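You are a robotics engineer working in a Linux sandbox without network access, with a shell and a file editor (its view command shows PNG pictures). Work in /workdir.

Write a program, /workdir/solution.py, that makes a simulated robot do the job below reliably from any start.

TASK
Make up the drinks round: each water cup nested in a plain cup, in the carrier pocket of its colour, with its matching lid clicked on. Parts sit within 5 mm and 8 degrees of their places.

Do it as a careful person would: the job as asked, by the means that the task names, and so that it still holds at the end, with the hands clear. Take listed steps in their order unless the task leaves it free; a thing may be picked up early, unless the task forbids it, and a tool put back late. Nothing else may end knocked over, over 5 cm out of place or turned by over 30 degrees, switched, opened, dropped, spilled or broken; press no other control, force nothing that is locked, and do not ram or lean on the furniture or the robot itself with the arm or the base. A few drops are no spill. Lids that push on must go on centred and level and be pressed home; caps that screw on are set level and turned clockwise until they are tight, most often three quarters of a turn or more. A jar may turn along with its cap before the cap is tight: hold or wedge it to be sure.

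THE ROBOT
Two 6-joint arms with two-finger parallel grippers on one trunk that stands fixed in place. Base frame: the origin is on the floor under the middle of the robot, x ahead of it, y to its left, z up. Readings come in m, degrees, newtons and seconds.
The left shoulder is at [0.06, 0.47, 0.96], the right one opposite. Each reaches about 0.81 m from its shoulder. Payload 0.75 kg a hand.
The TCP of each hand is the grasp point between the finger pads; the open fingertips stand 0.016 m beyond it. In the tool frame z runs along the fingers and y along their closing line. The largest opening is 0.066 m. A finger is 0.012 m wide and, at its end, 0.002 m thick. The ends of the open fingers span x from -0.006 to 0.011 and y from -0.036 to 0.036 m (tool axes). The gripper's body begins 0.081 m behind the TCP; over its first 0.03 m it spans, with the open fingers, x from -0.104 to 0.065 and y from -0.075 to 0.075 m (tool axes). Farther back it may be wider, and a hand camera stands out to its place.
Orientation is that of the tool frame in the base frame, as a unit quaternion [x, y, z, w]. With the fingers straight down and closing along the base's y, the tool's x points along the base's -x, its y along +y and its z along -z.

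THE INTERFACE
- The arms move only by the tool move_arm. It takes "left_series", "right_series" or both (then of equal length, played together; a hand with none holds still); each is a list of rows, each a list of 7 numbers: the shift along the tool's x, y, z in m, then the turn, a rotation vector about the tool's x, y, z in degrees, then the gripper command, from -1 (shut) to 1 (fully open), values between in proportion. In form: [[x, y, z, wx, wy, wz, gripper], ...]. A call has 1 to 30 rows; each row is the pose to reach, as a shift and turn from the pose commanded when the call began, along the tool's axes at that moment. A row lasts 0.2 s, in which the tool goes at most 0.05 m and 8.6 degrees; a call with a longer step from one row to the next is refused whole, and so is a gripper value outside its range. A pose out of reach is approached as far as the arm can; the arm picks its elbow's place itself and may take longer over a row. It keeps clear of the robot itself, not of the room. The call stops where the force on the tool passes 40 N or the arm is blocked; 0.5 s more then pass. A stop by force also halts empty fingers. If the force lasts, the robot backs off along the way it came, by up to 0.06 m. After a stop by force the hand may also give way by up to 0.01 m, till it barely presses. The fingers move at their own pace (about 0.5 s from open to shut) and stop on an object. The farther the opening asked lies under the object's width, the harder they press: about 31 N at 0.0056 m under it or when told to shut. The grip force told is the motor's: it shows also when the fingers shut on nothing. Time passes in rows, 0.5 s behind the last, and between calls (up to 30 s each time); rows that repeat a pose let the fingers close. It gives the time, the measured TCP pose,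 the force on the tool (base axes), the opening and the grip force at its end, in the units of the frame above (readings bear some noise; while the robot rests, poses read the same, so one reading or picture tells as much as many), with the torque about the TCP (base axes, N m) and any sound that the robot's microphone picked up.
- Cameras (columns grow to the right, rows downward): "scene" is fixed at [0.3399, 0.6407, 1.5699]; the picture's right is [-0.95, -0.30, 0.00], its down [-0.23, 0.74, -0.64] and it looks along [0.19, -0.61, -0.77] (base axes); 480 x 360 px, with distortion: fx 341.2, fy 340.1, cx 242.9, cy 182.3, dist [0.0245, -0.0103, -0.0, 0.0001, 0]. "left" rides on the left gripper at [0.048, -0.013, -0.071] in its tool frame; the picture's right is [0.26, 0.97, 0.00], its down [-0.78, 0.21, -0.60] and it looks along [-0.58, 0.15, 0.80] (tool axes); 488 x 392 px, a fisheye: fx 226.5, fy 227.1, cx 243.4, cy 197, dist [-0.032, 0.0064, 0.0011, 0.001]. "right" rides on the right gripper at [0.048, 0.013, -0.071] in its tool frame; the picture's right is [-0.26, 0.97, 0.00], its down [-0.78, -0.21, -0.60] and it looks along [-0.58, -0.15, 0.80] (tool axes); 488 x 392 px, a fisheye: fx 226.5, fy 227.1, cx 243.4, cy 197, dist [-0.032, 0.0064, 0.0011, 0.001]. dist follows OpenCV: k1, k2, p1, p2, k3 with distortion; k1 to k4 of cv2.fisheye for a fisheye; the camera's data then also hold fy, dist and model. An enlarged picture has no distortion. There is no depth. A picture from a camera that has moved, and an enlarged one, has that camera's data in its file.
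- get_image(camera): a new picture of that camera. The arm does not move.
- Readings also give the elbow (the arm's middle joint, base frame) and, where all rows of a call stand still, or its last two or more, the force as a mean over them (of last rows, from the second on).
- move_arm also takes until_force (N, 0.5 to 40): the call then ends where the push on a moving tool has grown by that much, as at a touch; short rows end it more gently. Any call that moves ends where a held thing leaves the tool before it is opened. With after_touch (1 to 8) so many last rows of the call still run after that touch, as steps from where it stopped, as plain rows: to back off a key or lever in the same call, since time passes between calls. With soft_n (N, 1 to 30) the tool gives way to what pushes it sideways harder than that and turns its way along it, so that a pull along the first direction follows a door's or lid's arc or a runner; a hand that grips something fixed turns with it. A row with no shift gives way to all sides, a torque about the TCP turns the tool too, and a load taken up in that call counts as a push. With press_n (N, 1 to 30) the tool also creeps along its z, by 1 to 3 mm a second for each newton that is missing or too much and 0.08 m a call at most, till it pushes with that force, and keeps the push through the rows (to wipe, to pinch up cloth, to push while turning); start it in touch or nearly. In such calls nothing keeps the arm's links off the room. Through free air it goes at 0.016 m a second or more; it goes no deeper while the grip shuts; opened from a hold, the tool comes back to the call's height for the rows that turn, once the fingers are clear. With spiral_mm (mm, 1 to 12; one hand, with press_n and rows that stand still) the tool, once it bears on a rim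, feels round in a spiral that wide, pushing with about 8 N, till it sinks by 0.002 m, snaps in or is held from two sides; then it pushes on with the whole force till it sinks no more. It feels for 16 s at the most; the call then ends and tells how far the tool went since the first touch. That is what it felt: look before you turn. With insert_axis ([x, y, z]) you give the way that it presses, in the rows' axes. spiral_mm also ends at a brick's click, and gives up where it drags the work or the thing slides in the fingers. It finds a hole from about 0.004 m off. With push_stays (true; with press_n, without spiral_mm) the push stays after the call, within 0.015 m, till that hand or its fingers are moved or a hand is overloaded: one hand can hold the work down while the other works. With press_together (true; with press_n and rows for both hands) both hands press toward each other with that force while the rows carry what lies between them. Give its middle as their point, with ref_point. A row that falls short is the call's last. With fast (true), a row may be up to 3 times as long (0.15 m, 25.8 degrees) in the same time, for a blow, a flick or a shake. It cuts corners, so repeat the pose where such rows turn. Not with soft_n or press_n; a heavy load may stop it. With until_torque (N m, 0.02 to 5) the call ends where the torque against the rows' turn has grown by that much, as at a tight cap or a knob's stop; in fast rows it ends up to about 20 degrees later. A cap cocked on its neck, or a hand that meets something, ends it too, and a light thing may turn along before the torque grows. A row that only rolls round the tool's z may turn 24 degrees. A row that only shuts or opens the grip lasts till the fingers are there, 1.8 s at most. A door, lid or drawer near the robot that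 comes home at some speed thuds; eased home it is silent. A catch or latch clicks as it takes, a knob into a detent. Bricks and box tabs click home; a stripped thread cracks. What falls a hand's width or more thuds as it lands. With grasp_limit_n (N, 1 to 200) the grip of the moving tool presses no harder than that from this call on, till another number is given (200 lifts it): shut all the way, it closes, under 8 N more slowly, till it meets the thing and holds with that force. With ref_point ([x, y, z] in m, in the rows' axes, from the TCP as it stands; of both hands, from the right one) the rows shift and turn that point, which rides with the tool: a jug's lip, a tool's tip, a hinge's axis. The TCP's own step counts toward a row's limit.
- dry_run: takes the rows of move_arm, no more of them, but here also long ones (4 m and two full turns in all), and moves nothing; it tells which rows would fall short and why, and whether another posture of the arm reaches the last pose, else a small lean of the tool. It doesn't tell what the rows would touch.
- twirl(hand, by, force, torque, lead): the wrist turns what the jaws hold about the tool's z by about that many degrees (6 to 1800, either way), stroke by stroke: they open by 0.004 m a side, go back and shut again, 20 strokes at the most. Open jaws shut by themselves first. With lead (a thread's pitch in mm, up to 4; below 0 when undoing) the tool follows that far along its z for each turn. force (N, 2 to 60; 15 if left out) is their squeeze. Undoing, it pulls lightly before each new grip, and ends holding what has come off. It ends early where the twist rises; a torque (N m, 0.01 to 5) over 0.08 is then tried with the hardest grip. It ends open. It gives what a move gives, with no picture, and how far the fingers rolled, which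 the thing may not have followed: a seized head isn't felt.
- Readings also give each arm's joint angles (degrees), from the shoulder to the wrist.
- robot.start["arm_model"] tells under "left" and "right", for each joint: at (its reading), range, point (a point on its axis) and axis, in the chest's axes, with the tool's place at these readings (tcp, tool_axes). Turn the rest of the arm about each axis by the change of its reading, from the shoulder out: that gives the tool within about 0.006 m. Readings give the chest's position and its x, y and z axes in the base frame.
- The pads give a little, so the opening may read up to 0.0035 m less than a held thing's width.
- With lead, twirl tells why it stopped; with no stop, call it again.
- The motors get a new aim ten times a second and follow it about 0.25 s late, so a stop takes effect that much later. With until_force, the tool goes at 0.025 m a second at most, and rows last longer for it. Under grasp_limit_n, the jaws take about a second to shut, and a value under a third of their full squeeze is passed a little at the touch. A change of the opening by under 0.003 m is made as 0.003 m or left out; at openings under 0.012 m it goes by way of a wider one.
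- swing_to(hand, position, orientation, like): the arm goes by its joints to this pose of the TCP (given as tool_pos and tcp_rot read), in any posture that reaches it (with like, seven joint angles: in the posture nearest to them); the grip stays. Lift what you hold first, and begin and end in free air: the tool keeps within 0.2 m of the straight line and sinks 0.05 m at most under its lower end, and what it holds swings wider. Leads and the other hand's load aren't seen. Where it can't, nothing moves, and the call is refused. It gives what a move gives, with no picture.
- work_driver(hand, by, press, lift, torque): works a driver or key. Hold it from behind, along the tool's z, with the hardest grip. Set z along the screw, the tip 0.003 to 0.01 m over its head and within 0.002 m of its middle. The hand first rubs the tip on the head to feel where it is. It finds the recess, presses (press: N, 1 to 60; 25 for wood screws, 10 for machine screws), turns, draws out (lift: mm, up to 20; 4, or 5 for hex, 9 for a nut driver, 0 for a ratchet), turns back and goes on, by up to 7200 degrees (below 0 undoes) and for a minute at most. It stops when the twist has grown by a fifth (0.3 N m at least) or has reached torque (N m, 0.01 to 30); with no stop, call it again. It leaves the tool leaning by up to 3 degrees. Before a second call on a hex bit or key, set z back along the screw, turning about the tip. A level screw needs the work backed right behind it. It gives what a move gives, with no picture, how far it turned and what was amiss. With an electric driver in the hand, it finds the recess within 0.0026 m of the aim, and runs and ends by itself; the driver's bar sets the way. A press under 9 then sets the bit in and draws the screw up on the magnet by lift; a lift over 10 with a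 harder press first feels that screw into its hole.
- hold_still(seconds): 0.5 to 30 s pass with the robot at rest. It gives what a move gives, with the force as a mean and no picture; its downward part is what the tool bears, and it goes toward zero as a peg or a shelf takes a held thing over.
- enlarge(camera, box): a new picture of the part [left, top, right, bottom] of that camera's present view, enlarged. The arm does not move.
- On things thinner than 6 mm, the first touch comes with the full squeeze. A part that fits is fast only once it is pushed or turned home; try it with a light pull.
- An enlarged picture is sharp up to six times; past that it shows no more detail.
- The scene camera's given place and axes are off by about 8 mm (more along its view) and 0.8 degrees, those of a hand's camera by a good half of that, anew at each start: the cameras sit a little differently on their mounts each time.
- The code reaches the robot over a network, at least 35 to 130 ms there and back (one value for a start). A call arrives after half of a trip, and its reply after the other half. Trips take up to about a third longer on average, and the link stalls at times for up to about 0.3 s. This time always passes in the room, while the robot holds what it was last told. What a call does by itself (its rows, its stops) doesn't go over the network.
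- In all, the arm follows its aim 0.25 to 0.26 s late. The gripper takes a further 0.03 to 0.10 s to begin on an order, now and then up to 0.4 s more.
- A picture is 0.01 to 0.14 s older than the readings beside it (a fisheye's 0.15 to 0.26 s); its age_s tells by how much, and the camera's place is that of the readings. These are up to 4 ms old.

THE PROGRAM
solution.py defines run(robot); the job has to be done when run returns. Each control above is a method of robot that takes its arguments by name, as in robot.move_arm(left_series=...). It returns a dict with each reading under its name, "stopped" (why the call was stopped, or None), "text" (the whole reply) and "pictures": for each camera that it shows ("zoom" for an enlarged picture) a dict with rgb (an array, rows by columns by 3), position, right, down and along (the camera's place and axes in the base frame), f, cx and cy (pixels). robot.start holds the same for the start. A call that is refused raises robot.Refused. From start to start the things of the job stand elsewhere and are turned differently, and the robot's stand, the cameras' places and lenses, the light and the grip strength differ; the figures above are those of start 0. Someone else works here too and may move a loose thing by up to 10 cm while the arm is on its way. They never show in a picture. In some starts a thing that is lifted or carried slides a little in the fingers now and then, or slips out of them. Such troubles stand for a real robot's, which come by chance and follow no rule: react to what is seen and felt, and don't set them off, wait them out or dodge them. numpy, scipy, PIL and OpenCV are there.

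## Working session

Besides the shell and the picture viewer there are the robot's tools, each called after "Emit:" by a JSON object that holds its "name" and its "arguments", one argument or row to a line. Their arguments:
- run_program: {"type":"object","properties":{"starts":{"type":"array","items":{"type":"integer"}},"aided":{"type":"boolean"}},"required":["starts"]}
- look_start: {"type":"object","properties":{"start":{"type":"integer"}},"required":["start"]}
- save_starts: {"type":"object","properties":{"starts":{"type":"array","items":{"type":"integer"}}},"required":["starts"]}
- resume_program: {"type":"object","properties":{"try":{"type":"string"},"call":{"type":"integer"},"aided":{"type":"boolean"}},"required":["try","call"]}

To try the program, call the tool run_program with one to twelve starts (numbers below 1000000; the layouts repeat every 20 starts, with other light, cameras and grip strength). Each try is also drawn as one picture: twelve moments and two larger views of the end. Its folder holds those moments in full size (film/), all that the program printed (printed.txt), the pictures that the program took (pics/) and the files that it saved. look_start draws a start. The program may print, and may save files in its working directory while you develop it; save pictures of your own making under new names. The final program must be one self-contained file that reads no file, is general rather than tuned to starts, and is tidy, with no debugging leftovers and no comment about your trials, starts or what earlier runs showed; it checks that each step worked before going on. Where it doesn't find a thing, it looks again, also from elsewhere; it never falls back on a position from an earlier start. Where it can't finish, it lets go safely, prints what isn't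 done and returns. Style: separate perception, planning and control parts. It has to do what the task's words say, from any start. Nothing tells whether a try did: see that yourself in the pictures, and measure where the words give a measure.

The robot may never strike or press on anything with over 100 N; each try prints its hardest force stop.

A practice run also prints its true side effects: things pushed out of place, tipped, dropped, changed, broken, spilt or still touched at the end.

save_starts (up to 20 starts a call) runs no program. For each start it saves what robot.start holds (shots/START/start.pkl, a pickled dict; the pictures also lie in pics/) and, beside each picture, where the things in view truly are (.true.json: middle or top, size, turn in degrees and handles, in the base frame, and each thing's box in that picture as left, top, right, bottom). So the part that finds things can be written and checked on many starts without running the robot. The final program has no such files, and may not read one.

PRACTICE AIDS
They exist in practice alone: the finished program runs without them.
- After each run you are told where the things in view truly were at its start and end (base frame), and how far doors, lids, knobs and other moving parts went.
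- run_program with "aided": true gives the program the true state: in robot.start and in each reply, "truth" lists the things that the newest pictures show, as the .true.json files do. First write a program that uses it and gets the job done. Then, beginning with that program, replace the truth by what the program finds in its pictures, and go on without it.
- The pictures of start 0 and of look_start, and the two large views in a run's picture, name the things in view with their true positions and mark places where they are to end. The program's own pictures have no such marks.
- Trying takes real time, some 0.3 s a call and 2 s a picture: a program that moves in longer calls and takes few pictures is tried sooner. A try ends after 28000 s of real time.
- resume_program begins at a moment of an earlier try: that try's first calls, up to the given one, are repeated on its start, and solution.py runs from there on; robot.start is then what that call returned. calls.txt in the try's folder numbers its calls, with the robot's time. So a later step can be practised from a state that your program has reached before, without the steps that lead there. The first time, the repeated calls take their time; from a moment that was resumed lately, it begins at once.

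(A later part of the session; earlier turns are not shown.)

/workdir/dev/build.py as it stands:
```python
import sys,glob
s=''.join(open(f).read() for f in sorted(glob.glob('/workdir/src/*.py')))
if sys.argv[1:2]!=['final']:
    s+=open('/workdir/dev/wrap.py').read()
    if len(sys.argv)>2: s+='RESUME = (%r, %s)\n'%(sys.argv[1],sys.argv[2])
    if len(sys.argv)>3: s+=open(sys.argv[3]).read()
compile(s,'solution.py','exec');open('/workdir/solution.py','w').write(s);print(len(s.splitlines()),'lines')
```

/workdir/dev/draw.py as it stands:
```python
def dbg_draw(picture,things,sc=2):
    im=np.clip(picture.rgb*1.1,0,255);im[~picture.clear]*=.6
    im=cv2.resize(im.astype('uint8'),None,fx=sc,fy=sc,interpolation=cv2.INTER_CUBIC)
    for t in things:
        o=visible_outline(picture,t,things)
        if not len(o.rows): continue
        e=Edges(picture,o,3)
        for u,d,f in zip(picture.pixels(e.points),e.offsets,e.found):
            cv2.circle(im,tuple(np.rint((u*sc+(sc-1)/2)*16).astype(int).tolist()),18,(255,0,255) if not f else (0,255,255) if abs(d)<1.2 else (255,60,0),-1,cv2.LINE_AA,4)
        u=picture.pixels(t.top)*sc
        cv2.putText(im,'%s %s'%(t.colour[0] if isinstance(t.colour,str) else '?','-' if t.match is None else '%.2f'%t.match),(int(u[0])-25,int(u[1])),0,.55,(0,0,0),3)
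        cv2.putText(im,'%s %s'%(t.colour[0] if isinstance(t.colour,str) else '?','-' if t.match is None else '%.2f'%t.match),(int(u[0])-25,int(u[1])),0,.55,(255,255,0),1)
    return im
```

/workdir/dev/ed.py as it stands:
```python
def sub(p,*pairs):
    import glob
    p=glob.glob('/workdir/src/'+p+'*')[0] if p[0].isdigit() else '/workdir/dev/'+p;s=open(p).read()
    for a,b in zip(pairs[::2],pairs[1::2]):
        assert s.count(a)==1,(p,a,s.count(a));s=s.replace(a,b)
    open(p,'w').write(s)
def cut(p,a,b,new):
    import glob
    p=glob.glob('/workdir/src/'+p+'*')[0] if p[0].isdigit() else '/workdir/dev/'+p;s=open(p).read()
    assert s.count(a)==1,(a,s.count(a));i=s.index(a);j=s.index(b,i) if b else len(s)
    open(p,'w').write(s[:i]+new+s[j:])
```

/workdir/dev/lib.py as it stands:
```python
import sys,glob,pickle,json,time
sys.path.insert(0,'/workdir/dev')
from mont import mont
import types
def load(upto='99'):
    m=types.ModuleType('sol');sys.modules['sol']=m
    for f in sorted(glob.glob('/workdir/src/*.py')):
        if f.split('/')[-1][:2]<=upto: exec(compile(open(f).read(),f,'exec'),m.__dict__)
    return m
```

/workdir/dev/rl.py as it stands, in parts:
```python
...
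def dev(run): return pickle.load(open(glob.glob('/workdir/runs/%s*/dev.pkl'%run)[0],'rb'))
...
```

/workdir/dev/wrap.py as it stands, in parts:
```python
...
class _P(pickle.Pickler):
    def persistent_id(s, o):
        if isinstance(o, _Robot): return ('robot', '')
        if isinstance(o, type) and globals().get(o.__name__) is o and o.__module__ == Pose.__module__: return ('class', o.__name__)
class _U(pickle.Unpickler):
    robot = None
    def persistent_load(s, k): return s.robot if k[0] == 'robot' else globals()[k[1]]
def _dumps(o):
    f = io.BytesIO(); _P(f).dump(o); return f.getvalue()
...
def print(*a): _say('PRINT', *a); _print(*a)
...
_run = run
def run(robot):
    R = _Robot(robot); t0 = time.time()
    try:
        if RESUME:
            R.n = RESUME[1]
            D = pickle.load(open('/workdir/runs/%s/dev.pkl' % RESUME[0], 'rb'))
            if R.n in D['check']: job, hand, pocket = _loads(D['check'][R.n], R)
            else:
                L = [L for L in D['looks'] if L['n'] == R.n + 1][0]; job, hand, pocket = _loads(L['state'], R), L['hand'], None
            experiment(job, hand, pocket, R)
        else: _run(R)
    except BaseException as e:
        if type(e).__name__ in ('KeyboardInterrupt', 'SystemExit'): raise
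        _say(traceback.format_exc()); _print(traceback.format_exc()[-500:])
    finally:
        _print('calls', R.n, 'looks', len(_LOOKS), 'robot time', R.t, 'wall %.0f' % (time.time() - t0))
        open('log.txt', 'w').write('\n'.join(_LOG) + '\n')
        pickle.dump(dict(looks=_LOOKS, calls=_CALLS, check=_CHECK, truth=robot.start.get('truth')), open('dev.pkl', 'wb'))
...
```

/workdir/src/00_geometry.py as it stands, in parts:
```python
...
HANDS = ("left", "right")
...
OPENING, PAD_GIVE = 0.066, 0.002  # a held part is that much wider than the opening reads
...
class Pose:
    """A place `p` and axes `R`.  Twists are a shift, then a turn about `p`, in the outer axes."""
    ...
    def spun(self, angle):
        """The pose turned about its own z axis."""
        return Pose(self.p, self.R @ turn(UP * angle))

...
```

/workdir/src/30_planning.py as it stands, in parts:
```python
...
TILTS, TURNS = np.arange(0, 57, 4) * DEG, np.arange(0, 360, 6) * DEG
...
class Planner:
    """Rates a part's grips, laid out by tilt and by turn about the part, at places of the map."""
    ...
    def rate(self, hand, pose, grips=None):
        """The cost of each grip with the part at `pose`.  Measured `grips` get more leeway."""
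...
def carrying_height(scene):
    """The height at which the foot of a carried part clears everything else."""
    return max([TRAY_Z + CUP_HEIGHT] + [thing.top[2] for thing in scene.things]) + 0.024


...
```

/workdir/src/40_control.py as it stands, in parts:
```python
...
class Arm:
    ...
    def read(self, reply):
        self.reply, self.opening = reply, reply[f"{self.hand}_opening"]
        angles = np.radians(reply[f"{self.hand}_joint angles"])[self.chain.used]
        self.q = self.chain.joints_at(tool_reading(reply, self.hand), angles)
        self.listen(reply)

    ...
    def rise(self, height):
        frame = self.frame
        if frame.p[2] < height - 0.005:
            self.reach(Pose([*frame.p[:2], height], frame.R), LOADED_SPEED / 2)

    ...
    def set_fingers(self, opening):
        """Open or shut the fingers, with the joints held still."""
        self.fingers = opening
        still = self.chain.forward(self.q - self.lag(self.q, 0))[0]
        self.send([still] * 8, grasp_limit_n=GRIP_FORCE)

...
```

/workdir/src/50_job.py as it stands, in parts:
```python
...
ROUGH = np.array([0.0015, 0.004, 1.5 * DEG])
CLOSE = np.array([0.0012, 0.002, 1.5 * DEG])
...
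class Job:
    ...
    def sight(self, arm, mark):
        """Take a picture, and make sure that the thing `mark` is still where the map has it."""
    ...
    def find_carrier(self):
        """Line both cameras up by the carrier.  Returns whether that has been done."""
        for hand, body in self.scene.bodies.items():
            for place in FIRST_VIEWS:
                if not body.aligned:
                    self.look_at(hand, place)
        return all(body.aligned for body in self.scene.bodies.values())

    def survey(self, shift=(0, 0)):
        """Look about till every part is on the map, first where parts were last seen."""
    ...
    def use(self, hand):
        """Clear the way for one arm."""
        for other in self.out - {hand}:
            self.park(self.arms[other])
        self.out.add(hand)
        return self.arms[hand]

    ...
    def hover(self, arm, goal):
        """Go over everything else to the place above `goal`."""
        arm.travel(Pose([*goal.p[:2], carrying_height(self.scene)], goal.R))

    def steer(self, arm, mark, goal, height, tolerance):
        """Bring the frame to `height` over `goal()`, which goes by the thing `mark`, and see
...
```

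```bash
cd /workdir; grep -n -A28 TAKE runs/012_start0/log.txt | cut -c1-230 | head -60; echo; grep -E "TAKE|fingers|PRINT" runs/012_start10/log.txt | cut -c1-200 | head -40; grep -h fingers runs/012_start4/log.txt runs/012_start14/log.txt | grep -v "0.066 ->\|0.059 ->" | cut -c1-100
```

```text
15:TAKE left plain cup [574.8 374.  755. ] pocket 3 tilt 16 cost 14.2
16-   #16 l move n10 err [-1.   0.6  1.3] [0.  0.2 0. ] want [-34.34, 19.0, -9.0, 0.6, -18.23, -2.25] miss [-0.07, -0.13, -0.07, 0.0, 0.37, -0.02] F [-12.7, 1.8, 0.5]
17-  #17 LOOK5 l t35 [-0.5 -0.8 -0.1] [-0.   0.   0.2]  C:100 pc:92 pc:100 
18-   #18 l move n10 err [ 1.3 -0.2 -0.2] [-0.2  0.1  0.1] want [-0.05, 5.24, 4.18, 0.12, -9.63, -0.36] miss [-0.05, 0.29, -0.5, 0.18, 0.3, -0.03] F [2.4, -1.4, 4.4]
19-  #19 LOOK6 l t38 [ 0.4 -0.   0.2] [ 0.1 -0.1 -0. ]  pc:68 pc:100 
20-   #20 l move n1 err [ 1.   1.  -1.6] [ 0.2 -0.   0. ] want [0.02, -0.31, 0.55, -0.06, -0.19, -0.04] miss [-0.02, 0.31, -0.2, -0.23, -0.13, 0.09] F [14.1, -3.6, -4.2]
21-  #21 LOOK7 l t40 [-0.1  0.  -0.1] [ 0. -0. -0.]  pc:58 pc:99 
22-  steered z0.779 [ 0.9  1.1 -1.7] [ 0.2 -0.1 -0. ] q [10.4 32.9 86.1  0.8 45.5 -0.2]
23-   #22 l move n5 err [-0.4  0.3  0.3] [ 0.1 -0.2  0.1] want [0.02, 2.1, 1.09, 0.3, -3.14, -0.14] miss [0.01, -0.2, 0.35, -0.12, -0.32, 0.13] F [4.2, -0.5, 4.7]
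24-  #23 LOOK8 l t42 [ 0.2  0.1 -0. ] [ 0. -0.  0.]  pc:100 
25-  steered z0.755 [-0.1  0.4  0.3] [ 0.1 -0.2  0.1] q [10.4 34.8 87.5  1.  42.  -0.2]
26-   #24 fingers 0.049 -> 0.0494 force 5.9 drift [-0.2  0.  -0.4]
27-   #25 ODD {'stopped': 'stopped in row 2 (left hand): the held thing left the tool; the commanded pose is now the measured one', 'heard': 'crack'}
28-   #25 l move n9 err [ -0.5   1.1 -86. ] [ 0.1  0.1 -0.1] want [-0.0, -7.43, -5.27, -0.07, 12.7, 0.11] miss [-0.08, 7.41, 5.25, -0.03, -12.54, -0.23] F [5.4, -0.7, 1.0]
29-PRINT Setback: the left arm was stopped: stopped in row 2 (left hand): the held thing left the tool; the commanded pose is now the measured one
30-   #26 l move n9 err [ 4.3  0.7 10.4] [-0.  -1.3 -0. ] want [-0.0, -7.41, -5.27, -0.05, 12.69, 0.08] miss [-0.11, -0.88, -0.39, 0.11, -0.02, -0.21] F [-0.8, -0.6, -6.4]
31-STEP at call 26
32- DELIVER plain cup
33-   #28 l move n18 err [-3.4  2.  -2.3] [ 0.2  0.5 -0.3] want [42.27, 8.83, -13.7, -0.11, 5.48, 0.63] miss [-0.14, -0.19, 0.72, -0.12, -0.07, -0.39] F [-10.1, 14.2, -1.5]
34-   #29 l move n11 err [-1.  -0.4 -2.6] [-0.2  0.3  0.1] want [0.13, 5.5, 4.64, 0.16, -10.59, 0.32] miss [-0.04, 0.26, -0.01, 0.21, 0.04, -0.02] F [1.1, -1.6, 4.9]
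35-  #30 LOOK9 l t58 [-0.2 -0.2 -0. ] [-0.1  0.  -0. ] HELD 1.00 sq0.157 [0. 0. 0.] [0. 0. 0.]  
36-PRINT Setback: the plain cup is not in the fingers as it should be
37-   #31 fingers 0.066 -> 0.0660 force 0.1 drift [-0.4 -0.3 -0.2]
38-   #32 l move n8 err [-2.6  0.6 -3.7] [-0.   0.6 -0. ] want [-0.0, -5.52, -5.51, -0.06, 11.03, 0.1] miss [-0.07, 0.21, 0.26, 0.03, 0.15, -0.11] F [-1.2, 0.5, -6.4]
39-STEP at call 32
40-   #33 l move n6 err [-0.4  1.3 -0.1] [ 0.   0.1 -0.3] want [0.21, -20.96, 14.07, -0.44, 9.57, 1.77] miss [-0.19, -0.0, -0.0, 0.09, 0.12, -0.55] F [8.9, -10.9, 1.7]
41-  #34 LOOK10 l t66 [-0.1 -0.4 -0. ] [ 0.   0.2 -0. ]  C:100 rl:100 gl:89 bl:100 yl:100 pc:99 MISSING 1
42-   #35 l move n6 err [-0.4  1.  -0.8] [ 0.   0.2 -0.1] want [1.75, -15.61, 20.16, -0.03, -0.32, 0.5] miss [-0.15, 0.1, 0.01, -0.01, 0.11, -0.25] F [7.3, -9.1, 1.7]
43-  #36 LOOK11 l t69 [-0.2  0.6 -0.4] [-0.1 -0.2 -0. ]  bl:100 yl:100 pc:97 pc:99 pc:86 
44:TAKE right plain cup [402.6  21.5 755. ] pocket 3 tilt 44 cost 5.2
45-   #37 l move n9 err [-1.4  1.7  1.6] [ 0.1 -0.2  0.4] want [-38.88, -23.54, 15.31, -0.18, 6.12, 0.61] miss [-0.28, -0.46, 0.07, -0.11, 0.15, 0.11] F [8.0, -2.9, 2.9]
46-   #38 r move n14 err [ 2.8 -2.6 -4.2] [ 0.3  0.6 -0.1] want [40.07, 53.75, -28.99, -3.3, -58.48, 3.9] miss [-0.43, 1.08, -1.28, 1.58, 0.75, -1.5] F [-7.9, -10.7, 1.2]
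47-  #39 LOOK12 r t76 [0.4 1.2 1.4] [-0.1 -0.  -0.1]  C:88 rl:100 bl:100 yl:100 pc:96 pc:88 
48-   #40 r move n10 err [ 1.7  1.7 -0.9] [ 0.1 -0.   0.2] want [0.15, 5.16, 4.29, -1.31, -9.98, 0.98] miss [0.13, 0.35, -0.46, 0.64, 0.09, -0.6] F [1.3, 3.1, 4.2]
49-   #41 r move n1 err [ 0.7 -0.8 -1.6] [ 0.4  0.2 -0.2] want [-0.1, -0.35, 0.46, -1.1, -0.09, 1.12] miss [-0.21, 0.35, -0.42, 1.84, 0.27, -1.51] F [5.9, 10.7, -2.7]
50-  #42 LOOK13 r t81 [-0.5  0.7  0.2] [0.1 0.1 0. ]  C:98 rl:99 bl:100 pc:62 
51-  steered z0.779 [-0.9  0.6 -1.3] [0.5 0.3 0.2] q [55.  36.  91.3 -2.3 10.   6.7]
52-   #43 r move n5 err [-2.3  0.3 -4.9] [ 0.2  0.9 -0.2] want [-0.0, 2.78, 0.24, -1.14, -3.29, 0.47] miss [-0.0, 0.48, -0.29, 0.56, 0.72, -0.24] F [-2.4, -3.7, 4.3]
53-   #44 r move n1 err [-0.5  0.6 -3.8] [ 0.3  0.2 -0.1] want [0.02, -0.48, 0.28, -1.04, -0.71, 0.76] miss [-0.03, 0.45, -0.12, 1.75, -0.09, -1.49] F [7.3, 11.0, -5.3]
54-   #45 r move n1 err [-3.9  0.3 -5.8] [0.2 1.1 0. ] want [0.01, -0.45, 0.12, -1.14, 0.09, 0.83] miss [-0.06, 0.41, -0.03, 2.14, 0.7, -2.04] F [5.1, 7.9, -7.5]
55-   #46 r move n1 err [-0.8 -0.4 -3.3] [-0.   0.3  0.2] want [0.03, -0.41, 0.03, -1.27, -0.7, 1.09] miss [-0.08, 0.36, -0.08, 1.61, 0.02, -1.79] F [0.3, 0.5, -5.9]
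56-   #47 r move n1 err [-0.6  0.4 -2.6] [0.2 0.2 0.1] want [0.08, -0.36, 0.08, -1.29, -0.02, 1.45] miss [-0.08, 0.27, -0.0, 3.03, -0.1, -3.02] F [6.6, 12.1, -5.2]
57-  #48 LOOK14 r t89 [ 0.5  0.1 -0.6] [-0. -0.  0.]  C:96 pc:55 
58-   #49 r move n1 err [-1.2 -0.1 -2.7] [0.2 0.3 0.1] want [0.01, -0.4, 0.06, -1.59, 0.19, 1.45] miss [-0.11, 0.22, 0.09, 2.62, -0.04, -2.62] F [5.6, 8.8, -6.9]
59-   #50 r move n1 err [ 1.  -0.1  1.8] [ 0.1 -0.1 -0.1] want [0.08, -0.22, -0.09, -1.74, 0.04, 1.66] miss [-0.04, -0.1, -0.21, 0.57, 0.22, -0.48] F [-0.2, -2.5, -5.6]
60-  #51 LOOK15 r t92 [ 0.1 -0.2  0.6] [-0.  -0.1  0. ]  C:95 pc:61 
61-  steered z0.755 [ 1.  -0.4  2.3] [ 0.1 -0.2  1. ] q [54.8 38.6 91.4  0.7  7.   2.7]
62-   #52 fingers 0.049 -> 0.0500 force 5.7 drift [ 0.2 -0.4  0.8]
63-   #53 r move n9 err [ 1.8 -2.1  1.5] [ 0.  -0.1  0. ] want [-0.11, -9.2, -2.71, -1.86, 11.91, 1.62] miss [-0.28, 0.14, -0.53, 0.7, 0.31, -0.86] F [-0.6, -1.6, -6.0]
64-  #54 LOOK16 r t97 [ 0.1 -0.5  0.1] [ 0.   0.1 -0.1] HELD 0.72 sq0.121 [ 0.5 -1.9  1. ] [-0.1  1.5  0. ] C:85 bl:100 yl:100 pc:92 
65-STEP at call 54
66- DELIVER plain cup
67-   #55 r move n11 err [0.  0.5 0.5] [0.1 0.1 0.2] want [-17.54, 23.48, -42.12, 0.86, 17.29, -1.78] miss [-0.03, 0.05, -0.24, 0.37, 0.27, -0.37] F [-4.6, -4.1, 1.6]
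68-  #56 LOOK17 r t101 [ 0.1 -0.1 -0.4] [0.  0.  0.1] HELD 0.42 sq0.121 [0. 0. 0.] [0. 0. 0.] C:85 bl:100 yl:100 pc:92 
69-PRINT Setback: the plain cup is not in the fingers as it should be
70-   #57 r move n11 err [1.3 0.9 0.1] [0.2 0.  0.1] want [18.24, -24.33, 45.03, -3.2, -20.99, 4.67] miss [0.02, 0.2, -0.38, 0.53, 0.18, -0.43] F [9.6, 12.1, -3.9]
71-   #58 r move n13 err [-0.2 -0.6  0.3] [ 0.4  0.  -0.4] want [0.06, 9.3, 2.81, 0.11, -12.12, -0.01] miss [-0.14, -0.05, 0.01, 2.54, 0.08, -2.1] F [0.1, -0.4, 6.3]
72-   #59 fingers 0.066 -> 0.0658 force 0.1 drift [-0.6  0.6 -1.7]
--
76:TAKE right plain cup [399.4  19.5 754.9] pocket 3 tilt 44 cost 5.4

TAKE left plain cup [469.8 285.2 755. ] pocket 0 tilt 56 cost 8.4
PRINT Setback: the left arm was stopped: stopped in row 8 (left hand): the held thing left the tool; the commanded pose is now the measured one
   #25 fingers 0.066 -> 0.0659 force 0.0 drift [0.9 0.2 0.4]
TAKE left plain cup [468.9 285.8 754.8] pocket 0 tilt 56 cost 8.3
PRINT Setback: the left arm was stopped: stopped in row 8 (left hand): the held thing left the tool; the commanded pose is now the measured one
   #37 fingers 0.066 -> 0.0659 force 0.0 drift [0.3 0.1 0.3]
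TAKE left plain cup [469.  284.4 754.7] pocket 0 tilt 56 cost 8.3
PRINT Setback: the left arm was stopped: stopped in row 8 (left hand): the held thing left the tool; the commanded pose is now the measured one
   #47 fingers 0.066 -> 0.0659 force 0.1 drift [ 0.8 -0.1  1. ]
TAKE left plain cup [469.2 283.5 754.7] pocket 0 tilt 56 cost 8.3
PRINT Setback: the left arm was stopped: stopped in row 8 (left hand): the held thing left the tool; the commanded pose is now the measured one
   #57 fingers 0.066 -> 0.0659 force 0.0 drift [ 1.  -0.3  0.7]
TAKE left plain cup [469.8 284.  754.6] pocket 0 tilt 56 cost 8.3
PRINT Setback: the left arm was stopped: stopped in row 8 (left hand): the held thing left the tool; the commanded pose is now the measured one
   #69 fingers 0.066 -> 0.0659 force 0.0 drift [1.5 0.5 1.6]
TAKE left plain cup [469.7 283.4 754.6] pocket 0 tilt 56 cost 8.3
PRINT Setback: the left arm was stopped: stopped in row 8 (left hand): the held thing left the tool; the commanded pose is now the measured one
   #80 fingers 0.066 -> 0.0659 force 0.1 drift [1.4 0.8 1.6]
TAKE left plain cup [471.2 283.5 754.5] pocket 0 tilt 56 cost 8.3
PRINT Setback: the left arm was stopped: stopped in row 8 (left hand): the held thing left the tool; the commanded pose is now the measured one
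   #92 fingers 0.066 -> 0.0659 force 0.1 drift [-0.1  0.   0. ]
TAKE left plain cup [471.6 282.8 754.5] pocket 0 tilt 56 cost 8.3
PRINT Setback: the left arm was stopped: stopped in row 8 (left hand): the held thing left the tool; the commanded pose is now the measured one
   #103 fingers 0.066 -> 0.0659 force 0.0 drift [-0.2  0.2 -0.1]
TAKE left plain cup [471.3 281.4 754.5] pocket 0 tilt 56 cost 8.3
PRINT Setback: the left arm was stopped: stopped in row 8 (left hand): the held thing left the tool; the commanded pose is now the measured one
   #26 fingers 0.049 -> 0.0502 force 6.2 drift [ 0.4 -0.2  0.4]
   #46 fingers 0.049 -> 0.0500 force 6.1 drift [-0.5  0.4 -0.1]
   #67 fingers 0.049 -> 0.0502 force 5.7 drift [0.1 0.1 0.2]
   #86 fingers 0.049 -> 0.0499 force 6.0 drift [1.2 0.3 0.6]
   #105 fingers 0.049 -> 0.0536 force 7.4 drift [-0.1 -0.3 -0.1]
   #124 fingers 0.049 -> 0.0535 force 7.5 drift [0.4 0.3 0.3]
   #143 fingers 0.049 -> 0.0533 force 7.1 drift [ 0.4 -0.2  0. ]
   #161 fingers 0.049 -> 0.0538 force 8.5 drift [ 0.4 -0.3  0.3]
   #184 fingers 0.040 -> 0.0495 force 8.3 drift [-0.4  0.3  0. ]
   #203 fingers 0.040 -> 0.0499 force 8.9 drift [ 0.1 -0.1  0.3]
   #226 fingers 0.040 -> 0.0497 force 8.0 drift [ 0.4  1.  -0.1]
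   #242 fingers 0.040 -> 0.0502 force 9.0 drift [ 0.7 -0.8  1. ]
   #266 fingers 0.040 -> 0.0497 force 8.6 drift [-0.  -0.2  0.3]
   #299 fingers 0.040 -> 0.0499 force 8.5 drift [1.2 0.3 1.9]
   #36 fingers 0.049 -> 0.0502 force 5.7 drift [0.2 0.  0.3]
   #54 fingers 0.049 -> 0.0500 force 6.1 drift [ 0.6 -0.6  0.8]
   #72 fingers 0.049 -> 0.0500 force 6.1 drift [0.8 0.5 0.1]
   #92 fingers 0.049 -> 0.0504 force 6.3 drift [1.1 0.3 0.1]
   #113 fingers 0.049 -> 0.0538 force 7.4 drift [ 0.1 -0.4 -0.2]
   #133 fingers 0.049 -> 0.0538 force 7.8 drift [ 0.1 -0.5  0.2]
   #151 fingers 0.049 -> 0.0533 force 8.1 drift [-0.  -1.4 -0.8]
   #170 fingers 0.049 -> 0.0536 force 8.0 drift [0.1 0.4 0.1]
   #189 fingers 0.040 -> 0.0498 force 8.1 drift [ 0.2 -0.3  0.3]
   #215 fingers 0.040 -> 0.0498 force 8.6 drift [ 0.  -0.4 -0.1]
   #231 fingers 0.040 -> 0.0498 force 8.3 drift [-0.2  0.   0.1]
   #253 fingers 0.040 -> 0.0496 force 8.2 drift [ 0.4 -0.1 -0.2]
   #275 fingers 0.040 -> 0.0496 force 8.7 drift [ 0.7 -0.2  0.5]
```

```bash
cd /workdir/dev; cat > g1.py <<'E'
from rl import *
for run in sys.argv[1:]:
    D=dev(run);print(run);prev=None
    for n,name,kw,r in D['calls']:
        for h in HANDS:
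            if h+'_series' in kw and (r[h+'_finger_force']>1 or r.get('heard') or r['stopped']):
                g=(kw[h+'_series'][-1][6]+1)*33
                print('  ',n,h[0],'ask %.1f lim %s'%(g,kw.get('grasp_limit_n')),'op %.1f F %.1f'%(r[h+'_opening']*1000,r[h+'_finger_force']),r.get('heard') or '',(r['stopped'] or '')[:18],end=';')
    print()
E
python3 g1.py 012_start10 012_start0 006 007 008 | cut -c1-2500; grep -h "ODD" ../runs/012_start10/log.txt | head -3; cat e1.py
```

```text
012_start10
   24 l ask 49.0 lim 10.0 op 49.7 F 1.6 crack stopped in row 8 (;   36 l ask 49.0 lim 10.0 op 48.6 F 0.1  stopped in row 8 (;   46 l ask 49.0 lim 10.0 op 48.2 F 1.8  stopped in row 8 (;   56 l ask 49.0 lim 10.0 op 48.2 F 2.0  stopped in row 8 (;   68 l ask 49.0 lim 10.0 op 42.8 F 10.1  stopped in row 8 (;   79 l ask 49.0 lim 10.0 op 49.0 F 0.1  stopped in row 8 (;   91 l ask 49.0 lim 10.0 op 48.2 F 2.4  stopped in row 8 (;   102 l ask 49.0 lim 10.0 op 48.2 F 1.5  stopped in row 8 (;   115 l ask 49.0 lim 10.0 op 48.6 F 1.6  stopped in row 8 (;
012_start0
   24 l ask 49.0 lim 10.0 op 49.4 F 5.9  ;   25 l ask 49.0 lim None op 49.8 F 2.4 crack stopped in row 2 (;   26 l ask 49.0 lim None op 49.2 F 2.4  ;   28 l ask 49.0 lim None op 49.2 F 1.8  ;   29 l ask 49.0 lim None op 49.2 F 1.3  ;   52 r ask 49.0 lim 10.0 op 50.0 F 5.7  ;   53 r ask 49.0 lim None op 49.7 F 4.0  ;   55 r ask 49.0 lim None op 49.7 F 3.6  ;   57 r ask 49.0 lim None op 49.7 F 4.5  ;   58 r ask 49.0 lim None op 49.7 F 4.4  ;   70 r ask 49.0 lim 10.0 op 49.4 F 4.4  ;   71 r ask 49.0 lim None op 49.2 F 4.5  ;   73 r ask 49.0 lim None op 49.2 F 3.7  ;   75 r ask 49.0 lim None op 49.2 F 4.1  ;   77 r ask 49.0 lim None op 49.2 F 4.3  ;   79 r ask 49.0 lim None op 49.2 F 3.9  ;   80 r ask 49.0 lim None op 49.3 F 4.4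  ;   91 r ask 49.0 lim 10.0 op 49.6 F 4.5  ;   92 r ask 49.0 lim None op 49.4 F 4.3  ;   94 r ask 49.0 lim None op 49.4 F 4.7  ;   96 r ask 49.0 lim None op 49.4 F 4.0  ;   98 r ask 49.0 lim None op 49.4 F 4.2  ;
006
   34 l ask 0.0 lim 10.0 op 49.3 F 7.0  ;   35 l ask 0.0 lim None op 45.1 F 8.5  ;
007
   34 l ask 0.0 lim 1.5 op 51.4 F 6.8  ;   35 l ask 0.0 lim 1.5 op 50.2 F 3.9  ;   37 l ask 0.0 lim 2.5 op 50.4 F 4.0  ;   38 l ask 0.0 lim 2.5 op 50.4 F 3.0  ;   42 l ask 0.0 lim 4 op 50.4 F 3.7  ;   43 l ask 0.0 lim 4 op 50.4 F 4.4  ;   45 l ask 0.0 lim 6 op 50.4 F 3.4  ;   46 l ask 0.0 lim 6 op 50.4 F 4.2  ;   48 l ask 0.0 lim 10 op 47.0 F 7.7  ;   49 l ask 0.0 lim 10 op 45.6 F 7.3  ;
008
   35 l ask 53.0 lim 10.0 op 52.5 F 2.5  stopped in row 8 (;   37 l ask 53.0 lim None op 52.5 F 2.2  ;   44 l ask 53.0 lim 10.0 op 52.7 F 2.2  stopped in row 8 (;   46 l ask 53.0 lim None op 52.7 F 1.4  ;   53 l ask 53.0 lim 10.0 op 52.9 F 1.9  stopped in row 8 (;   55 l ask 53.0 lim None op 52.9 F 2.1  ;   62 l ask 53.0 lim 10.0 op 52.9 F 2.0  stopped in row 8 (;   64 l ask 53.0 lim None op 52.7 F 1.5  ;   71 l ask 53.0 lim 10.0 op 52.5 F 2.6  stopped in row 8 (;   73 l ask 53.0 lim None op 52.5 F 2.3  ;   80 l ask 53.0 lim 10.0 op 52.9 F 1.9  stopped in row 8 (;   82 l ask 53.0 lim None op 52.9 F 1.4  ;   83 l ask 66.0 lim None op 65.9 F 0.1 thud ;   89 l ask 53.0 lim 10.0 op 52.7 F 1.9  stopped in row 8 (;   91 l ask 53.0 lim None op 52.7 F 2.4  ;   92 l ask 66.0 lim None op 65.7 F 0.0 thud ;   99 l ask 53.0 lim 10.0 op 52.9 F 2.9  stopped in row 8 (;   101 l ask 53.0 lim None op 52.9 F 2.0  ;   102 l ask 66.0 lim None op 65.9 F 0.0 thud ;   108 l ask 53.0 lim 10.0 op 52.7 F 2.8  stopped in row 8 (;   110 l ask 53.0 lim None op 52.7 F 2.3  ;   111 l ask 66.0 lim None op 65.7 F 0.1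 thud ;   117 l ask 53.0 lim 10.0 op 52.7 F 2.3  stopped in row 8 (;   119 l ask 53.0 lim None op 52.7 F 2.3  ;   120 l ask 66.0 lim None op 65.7 F 0.0 thud ;   128 l ask 53.0 lim 10.0 op 52.9 F 2.2  stopped in row 8 (;   130 l ask 53.0 lim None op 52.9 F 2.3  ;   131 l ask 66.0 lim None op 65.9 F 0.1 thud ;   137 l ask 53.0 lim 10.0 op 52.9 F 2.4  stopped in row 8 (;   139 l ask 53.0 lim None op 52.9 F 2.1  ;   147 l ask 53.0 lim 10.0 op 52.9 F 2.6  stopped in row 8 (;   149 l ask 53.0 lim None op 52.7 F 2.4  ;   150 l ask 66.0 lim None op 65.7 F 0.1 thud ;   156 l ask 53.0 lim 10.0 op 52.9 F 1.9  stopped in row 8 (;   158 l ask 53.0 lim None op 52.9 F 2.1  ;   166 l ask 53.0 lim 10.0 op 52.5 F 2.2  stopped in row 8 (;   168 l ask 53.0 lim None op 52.5 F 1.4  ;   169 l ask 66.0 lim None op 65.5 F 0.0 thud ;   176 l ask 53.0 lim 10.0 op 52.9 F 2.4  stopped in row 8 (;   178 l ask 53.0 lim None op 52.7 F 1.9  ;   185 l ask 53.0 lim 10.0 op 52.7 F 2.5  stopped in row 8 (;   187 l ask 53.0 lim None op 52.7 F 2.2  ;   188 l ask 66.0 lim None op 65.7 F 0.0 thud ;   194 l ask 53.0 lim 10.0 op 52.5 F 2.6  stopped in row 8 (;   196 l ask 53.0 lim None op 52.5 F 1.3  ;   197 l ask 66.0 lim None op 65.5 F 0.1 thud ;   203 l ask 53.0 lim 10.0 op 53.1 F 2.1  stopped in row 8 (;   205 l ask 53.0 lim None op 53.1 F 2.3  ;   206 l ask 66.0 lim None op 65.9 F 0.1 thud ;   212 l ask 53.0 lim 10
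   #24 ODD {'stopped': 'stopped in row 8 (left hand): the held thing left the tool; the commanded pose is now the measured one', 'heard': 'crack'}
   #36 ODD {'stopped': 'stopped in row 8 (left hand): the held thing left the tool; the commanded pose is now the measured one'}
   #46 ODD {'stopped': 'stopped in row 8 (left hand): the held thing left the tool; the commanded pose is now the measured one'}
def experiment(job, hand, pocket, R):
    global GRIP_FORCE
    arm=job.arms[hand]; job.look(arm)
    for f in (1.5,2.5,4,6,10):
        GRIP_FORCE=f; arm.set_fingers(0); print(f,arm.opening,arm.reply[hand+'_finger_force'],R.t)
        arm.set_fingers(0); print(f,arm.opening,arm.reply[hand+'_finger_force'],R.t)
        R.get_image(camera=hand); _LOOKS.append(dict(n=R.n,hand=hand,state=_dumps(job),pic=dict(R.pic,rgb=cv2.imencode('.png', np.asarray(R.pic['rgb']))[1])))
        if f in(2.5,10): arm.set_fingers(OPENING); job.look(arm)
```

```bash
cd /workdir/dev; python3 g1.py 012_start4 | sed 's/ lim None//g; s/ask //g; s/   */ /g' | cut -c1-3000; grep -o "HELD [0-9.]* sq[-0-9.]*" ../runs/012_start4/log.txt | tr '\n' ' '; grep -i -E "crack|broke|crush|dent" -r ../runs/012_start0/*.txt | cut -c1-300 | head
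```

```text
012_start4
 26 l 49.0 lim 10.0 op 50.2 F 6.2 ; 27 l 49.0 op 49.7 F 4.4 ; 29 l 49.0 op 49.7 F 5.0 ; 31 l 49.0 op 49.7 F 4.2 ; 32 l 49.0 op 49.7 F 4.5 ; 33 l 49.0 op 49.7 F 4.2 ; 34 l 49.0 op 49.7 F 4.4 ; 36 l 49.0 op 49.7 F 4.2 ; 46 l 49.0 lim 10.0 op 50.0 F 6.1 ; 47 l 49.0 op 49.3 F 4.6 ; 49 l 49.0 op 49.3 F 4.7 ; 51 l 49.0 op 49.3 F 4.5 ; 53 l 49.0 op 49.3 F 4.5 ; 54 l 49.0 op 49.3 F 5.0 ; 67 l 49.0 lim 10.0 op 50.2 F 5.7 ; 68 l 49.0 op 49.9 F 4.8 ; 70 l 49.0 op 49.9 F 4.6 ; 72 l 49.0 op 49.9 F 4.2 ; 73 l 49.0 op 49.9 F 4.1 ; 75 l 49.0 op 49.9 F 4.7 ; 86 l 49.0 lim 10.0 op 49.9 F 6.0 ; 87 l 49.0 op 49.3 F 5.1 ; 89 l 49.0 op 49.3 F 4.3 ; 91 l 49.0 op 49.3 F 4.2 ; 93 l 49.0 op 49.5 F 5.1 ; 105 r 49.0 lim 10.0 op 53.6 F 7.4 ; 106 r 49.0 op 52.7 F 8.3 ; 108 r 49.0 op 52.7 F 7.8 ; 110 r 49.0 op 52.7 F 7.7 ; 112 r 49.0 op 52.7 F 7.9 ; 124 r 49.0 lim 10.0 op 53.5 F 7.5 ; 125 r 49.0 op 52.6 F 8.4 ; 127 r 49.0 op 52.6 F 8.7 ; 129 r 49.0 op 52.6 F 8.3 ; 130 r 49.0 op 52.6 F 8.3 ; 132 r 49.0 op 52.6 F 7.9 ; 143 r 49.0 lim 10.0 op 53.3 F 7.1 ; 144 r 49.0 op 52.6 F 8.6 ; 146 r 49.0 op 52.6 F 8.0 ; 148 r 49.0 op 52.6 F 7.7 ; 150 r 49.0 op 52.6 F 7.7 ; 161 r 49.0 lim 10.0 op 53.8 F 8.5 ; 162 r 49.0 op 52.7 F 8.5 ; 164 r 49.0 op 52.7 F 8.2 ; 166 r 49.0 op 52.7 F 8.3 ; 167 r 49.0 op 52.7 F 8.5 ; 168 r 49.0 op 52.7 F 8.5 ; 169 r 49.0 op 52.7 F 7.9 ; 171 r 49.0 op 52.7 F 7.9 ; 172 r 49.0 op 52.7 F 8.2 ; 173 r 49.0 op 52.7 F 8.6 ; 184 l 40.0 lim 10.0 op 49.5 F 8.3 ; 185 l 40.0 op 49.5 F 7.9 ; 187 l 40.0 op 49.5 F 7.9 ; 188 l 40.0 op 49.5 F 8.0 ; 190 l 40.0 op 49.5 F 8.3 ; 203 r 40.0 lim 10.0 op 49.9 F 8.9 ; 204 r 40.0 op 49.9 F 8.5 ; 206 r 40.0 op 49.9 F 8.8 ; 208 r 40.0 op 49.9 F 8.7 ; 210 r 40.0 op 49.9 F 8.7 ; 211 r 40.0 op 49.9 F 8.7 ; 212 r 40.0 op 49.9 F 9.0 ; 213 r 40.0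 op 49.9 F 9.5 snap ; 226 l 40.0 lim 10.0 op 49.7 F 8.0 ; 227 l 40.0 op 49.7 F 7.7 ; 229 l 40.0 op 49.7 F 8.2 ; 230 l 40.0 op 49.7 F 9.0 ; 232 l 40.0 op 49.7 F 8.1 ; 242 l 40.0 lim 10.0 op 50.2 F 9.0 ; 243 l 40.0 op 50.2 F 8.8 ; 245 l 40.0 op 50.2 F 8.7 ; 247 l 40.0 op 50.2 F 9.4 ; 248 l 40.0 op 50.2 F 9.1 ; 250 l 40.0 op 50.2 F 8.5 ; 251 l 40.0 op 50.2 F 8.7 ; 252 l 40.0 op 50.2 F 8.7 ; 253 l 40.0 op 50.2 F 8.2 ; 254 l 40.0 op 50.2 F 9.0 ; 255 l 40.0 op 50.2 F 8.5 snap ; 266 r 40.0 lim 10.0 op 49.7 F 8.6 ; 267 r 40.0 op 49.5 F 9.1 ; 269 r 40.0 op 49.5 F 8.3 ; 271 r 40.0 op 49.5 F 8.7 ; 273 r 40.0 op 49.5 F 8.4 ; 274 r 40.0 op 49.5 F 8.5 ; 275 r 40.0 op 49.5 F 9.0 ; 276 r 40.0 op 49.5 F 8.4 ; 277 r 40.0 op 49.5 F 7.8 ; 278 r 40.0 op 49.5 F 8.9 ; 279 r 40.0 op 49.5 F 8.5 ; 280 r 40.0 op 49.5 F 8.1 ; 281 r 40.0 op 49.5 F 8.1 ; 282 r 40.0 op 49.5 F 7.8 ; 283 r 40.0 op 49.5 F 8.1 ; 285 r 40.0 op 49.5 F 8.5 ; 286 r 40.0 op 49.5 F 8.6 ; 287 r 40.0 op 49.5 F 8.1 ; 288 r 40.0 op 49.5 F 8.6 snap ; 299 l 40.0 lim 10.0 op 49.9 F 8.5 ; 300 l 40.0 op 49.9 F 9.0 ; 302 l 40.0 op 49.9 F 8.6 ; 304 l 40.0 op 49.9 F 8.1 ; 306 l 40.0 op 49.9 F 8.8 ; 307 l 40.0 op 49.9 F 8.5 ; 308 l 40.0 op 49.9 F 7.9 ; 309 l 40.0 op 49.9 F 
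HELD 0.71 sq0.144 HELD 0.58 sq0.146 HELD 0.75 sq0.140 HELD 0.57 sq0.154 HELD 0.63 sq0.155 HELD 0.82 sq0.149 HELD 0.84 sq0.146 HELD 0.91 sq0.147 HELD 0.91 sq0.148 HELD 0.85 sq0.155 HELD 0.84 sq0.156 HELD 0.92 sq0.154 HELD 0.84 sq0.118 HELD 0.74 sq0.129 HELD 0.80 sq0.130 HELD 0.86 sq0.110 HELD 0.82 sq0.113 HELD 0.74 sq0.111 HELD 0.82 sq0.124 HELD 0.86 sq0.128 HELD 0.75 sq0.129 HELD 0.91 sq0.123 HELD 0.86 sq0.127 HELD 0.86 sq0.131 HELD 1.00 sq0.001 HELD 1.00 sq0.006 HELD 1.00 sq0.001 HELD 0.98 sq0.004 HELD 0.98 sq0.005 HELD 1.00 sq0.009 HELD 1.00 sq0.016 HELD 1.00 sq0.002 HELD 0.98 sq0.006 HELD 1.00 sq0.015 HELD 1.00 sq0.007 HELD 0.98 sq0.006 HELD 1.00 sq0.008 HELD 1.00 sq0.007 HELD 1.00 sq0.003 HELD 0.98 sq0.002 HELD 0.98 sq0.009 HELD 0.98 sq0.011 HELD 1.00 sq0.010 ../runs/012_start0/log.txt:   #25 ODD {'stopped': 'stopped in row 2 (left hand): the held thing left the tool; the commanded pose is now the measured one', 'heard': 'crack'}
```

```bash
cd /workdir/dev; python3 rl.py 012_start0 8 9 16 17 | cut -c1-200; ls ../runs/012_start0 ../runs/012_start0/pics | head -30
```

```text
../runs/012_start0:
calls.txt
dev.pkl
film
film.png
log.txt
pics
printed.txt
solution.py

../runs/012_start0/pics:
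000_left.json
000_left.png
000_right.json
000_right.png
000_scene.json
000_scene.png
006_left.json
006_left.png
010_right.json
010_right.png
013_right.json
013_right.png
015_right.json
015_right.png
019_left.json
019_left.png
022_left.json
022_left.png
024_left.jsonTraceback (most recent call last):
  File "/workdir/dev/rl.py", line 22, in <module>
    job,v=replay(D['looks'][i]);print(i,S._LOG[-1]);ims.append(dbg_draw(v.picture,job.scene.located+v.held))
          ~~~~~~^^^^^^^^^^^^^^^
  File "/workdir/dev/rl.py", line 12, in replay
    R=Fake(L);job=job or S._loads(L['state'],R);arm=job.arms[L['hand']];arm.robot=R;views=[];v0=arm.view
                         ~~~~~~~~^^^^^^^^^^^^^^
  File "<string>", line 16, in _loads
AttributeError: Can't get attribute 'Refused' on <module '__main__' from '/workdir/dev/rl.py'>
```

```bash
cd /workdir/dev; python3 - <<'E'
from ed import *
sub('wrap.py',"        if isinstance(o, _Robot): return ('robot', '')\n","        if isinstance(o, _Robot): return ('robot', '')\n        if isinstance(o, type) and o.__name__ == 'Refused': return ('refused', '')\n",
"    def persistent_load(s, k): return s.robot if k[0] == 'robot' else globals()[k[1]]\n","    def persistent_load(s, k): return s.robot if k[0] == 'robot' else getattr(s.robot, 'Refused', KeyError) if k[0] == 'refused' else globals()[k[1]]\n    def find_class(s, m, n): return getattr(s.robot, 'Refused', KeyError) if n == 'Refused' else super().find_class(m, n)\n",
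"        else: _run(R)\n","        elif 'fresh' in globals(): fresh(Job(R), R)\n        else: _run(R)\n")
sub('build.py',"    if len(sys.argv)>2: s+=","    if len(sys.argv)==2: s+=open(sys.argv[1]).read()\n    if len(sys.argv)>2: s+=")
E
cat > e4.py <<'E'
def fresh(job,R):
    job.find_carrier(); job.survey(); scene=job.scene
    near=lambda name:sorted([t for t in scene.loose if str(t).endswith(name)],key=lambda t:t.pose.p[0])
    for thing,lim in zip(near('plain cup')[:2]+near('water cup')[:1],(10,30,30)):
        P=Planner(scene,thing,0); T=np.array([P.rate(h,thing.pose) for h in HANDS]); h,ti,sp=np.unravel_index(T.argmin(),T.shape)
        arm=job.use(HANDS[h]); arm.grip=Pose([0,0,0]).spun(TURNS[sp])@P.grips[ti]; arm.fingers=OPENING; yaw=thing.pose.yaw
        goal=lambda:Pose(thing.pose.p).spun(yaw)
        job.hover(arm,goal()); job.sight(arm,thing); job.steer(arm,thing,goal,.024,2*ROUGH); job.steer(arm,thing,goal,0,1.5*CLOSE)
        out=[]; globals()['GRIP_FORCE']=lim
        for w in (58,54.8,51.6,48.4,45.2,42,38.8,35):
            try: arm.set_fingers(w/1000); st=''
            except Setback: st='!'
            a=arm.reply; r=R.hold_still(seconds=1.0); k=arm.hand
            out.append('%.0f:%.1f/%.1f%s,%.1f/%.1f%s'%(w,a[k+'_opening']*1e3,a[k+'_finger_force'],st,r[k+'_opening']*1e3,r[k+'_finger_force'],a.get('heard') or r.get('heard') or ''))
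            if 'crack' in out[-1]: break
        print(str(thing)[:5],lim,' '.join(out))
        try: arm.set_fingers(OPENING)
        except Setback: pass
        arm.rise(carrying_height(scene))
E
python3 build.py e4.py; python3 rl.py 012_start0 8 9 16 17 | cut -c1-200
```

```text
1927 lines
8   #23 LOOK0 l t0 [ 0.2  0.1 -0. ] [ 0. -0.  0.]  pc:100 
SETBACK the plain cup is not in the fingers as it should be
9   #30 LOOK1 l t0 [-0.2 -0.2 -0. ] [-0.1  0.  -0. ] HELD 1.00 sq0.157 [0. 0. 0.] [0. 0. 0.]  
16   #54 LOOK2 r t0 [ 0.1 -0.5  0.1] [ 0.   0.1 -0.1] HELD 0.72 sq0.121 [ 0.5 -1.9  1. ] [-0.1  1.5  0. ] C:85 bl:100 yl:100 pc:92 
SETBACK the plain cup is not in the fingers as it should be
17   #56 LOOK3 r t0 [ 0.1 -0.1 -0.4] [0.  0.  0.1] HELD 0.42 sq0.121 [0. 0. 0.] [0. 0. 0.] C:85 bl:100 yl:100 pc:92 
```

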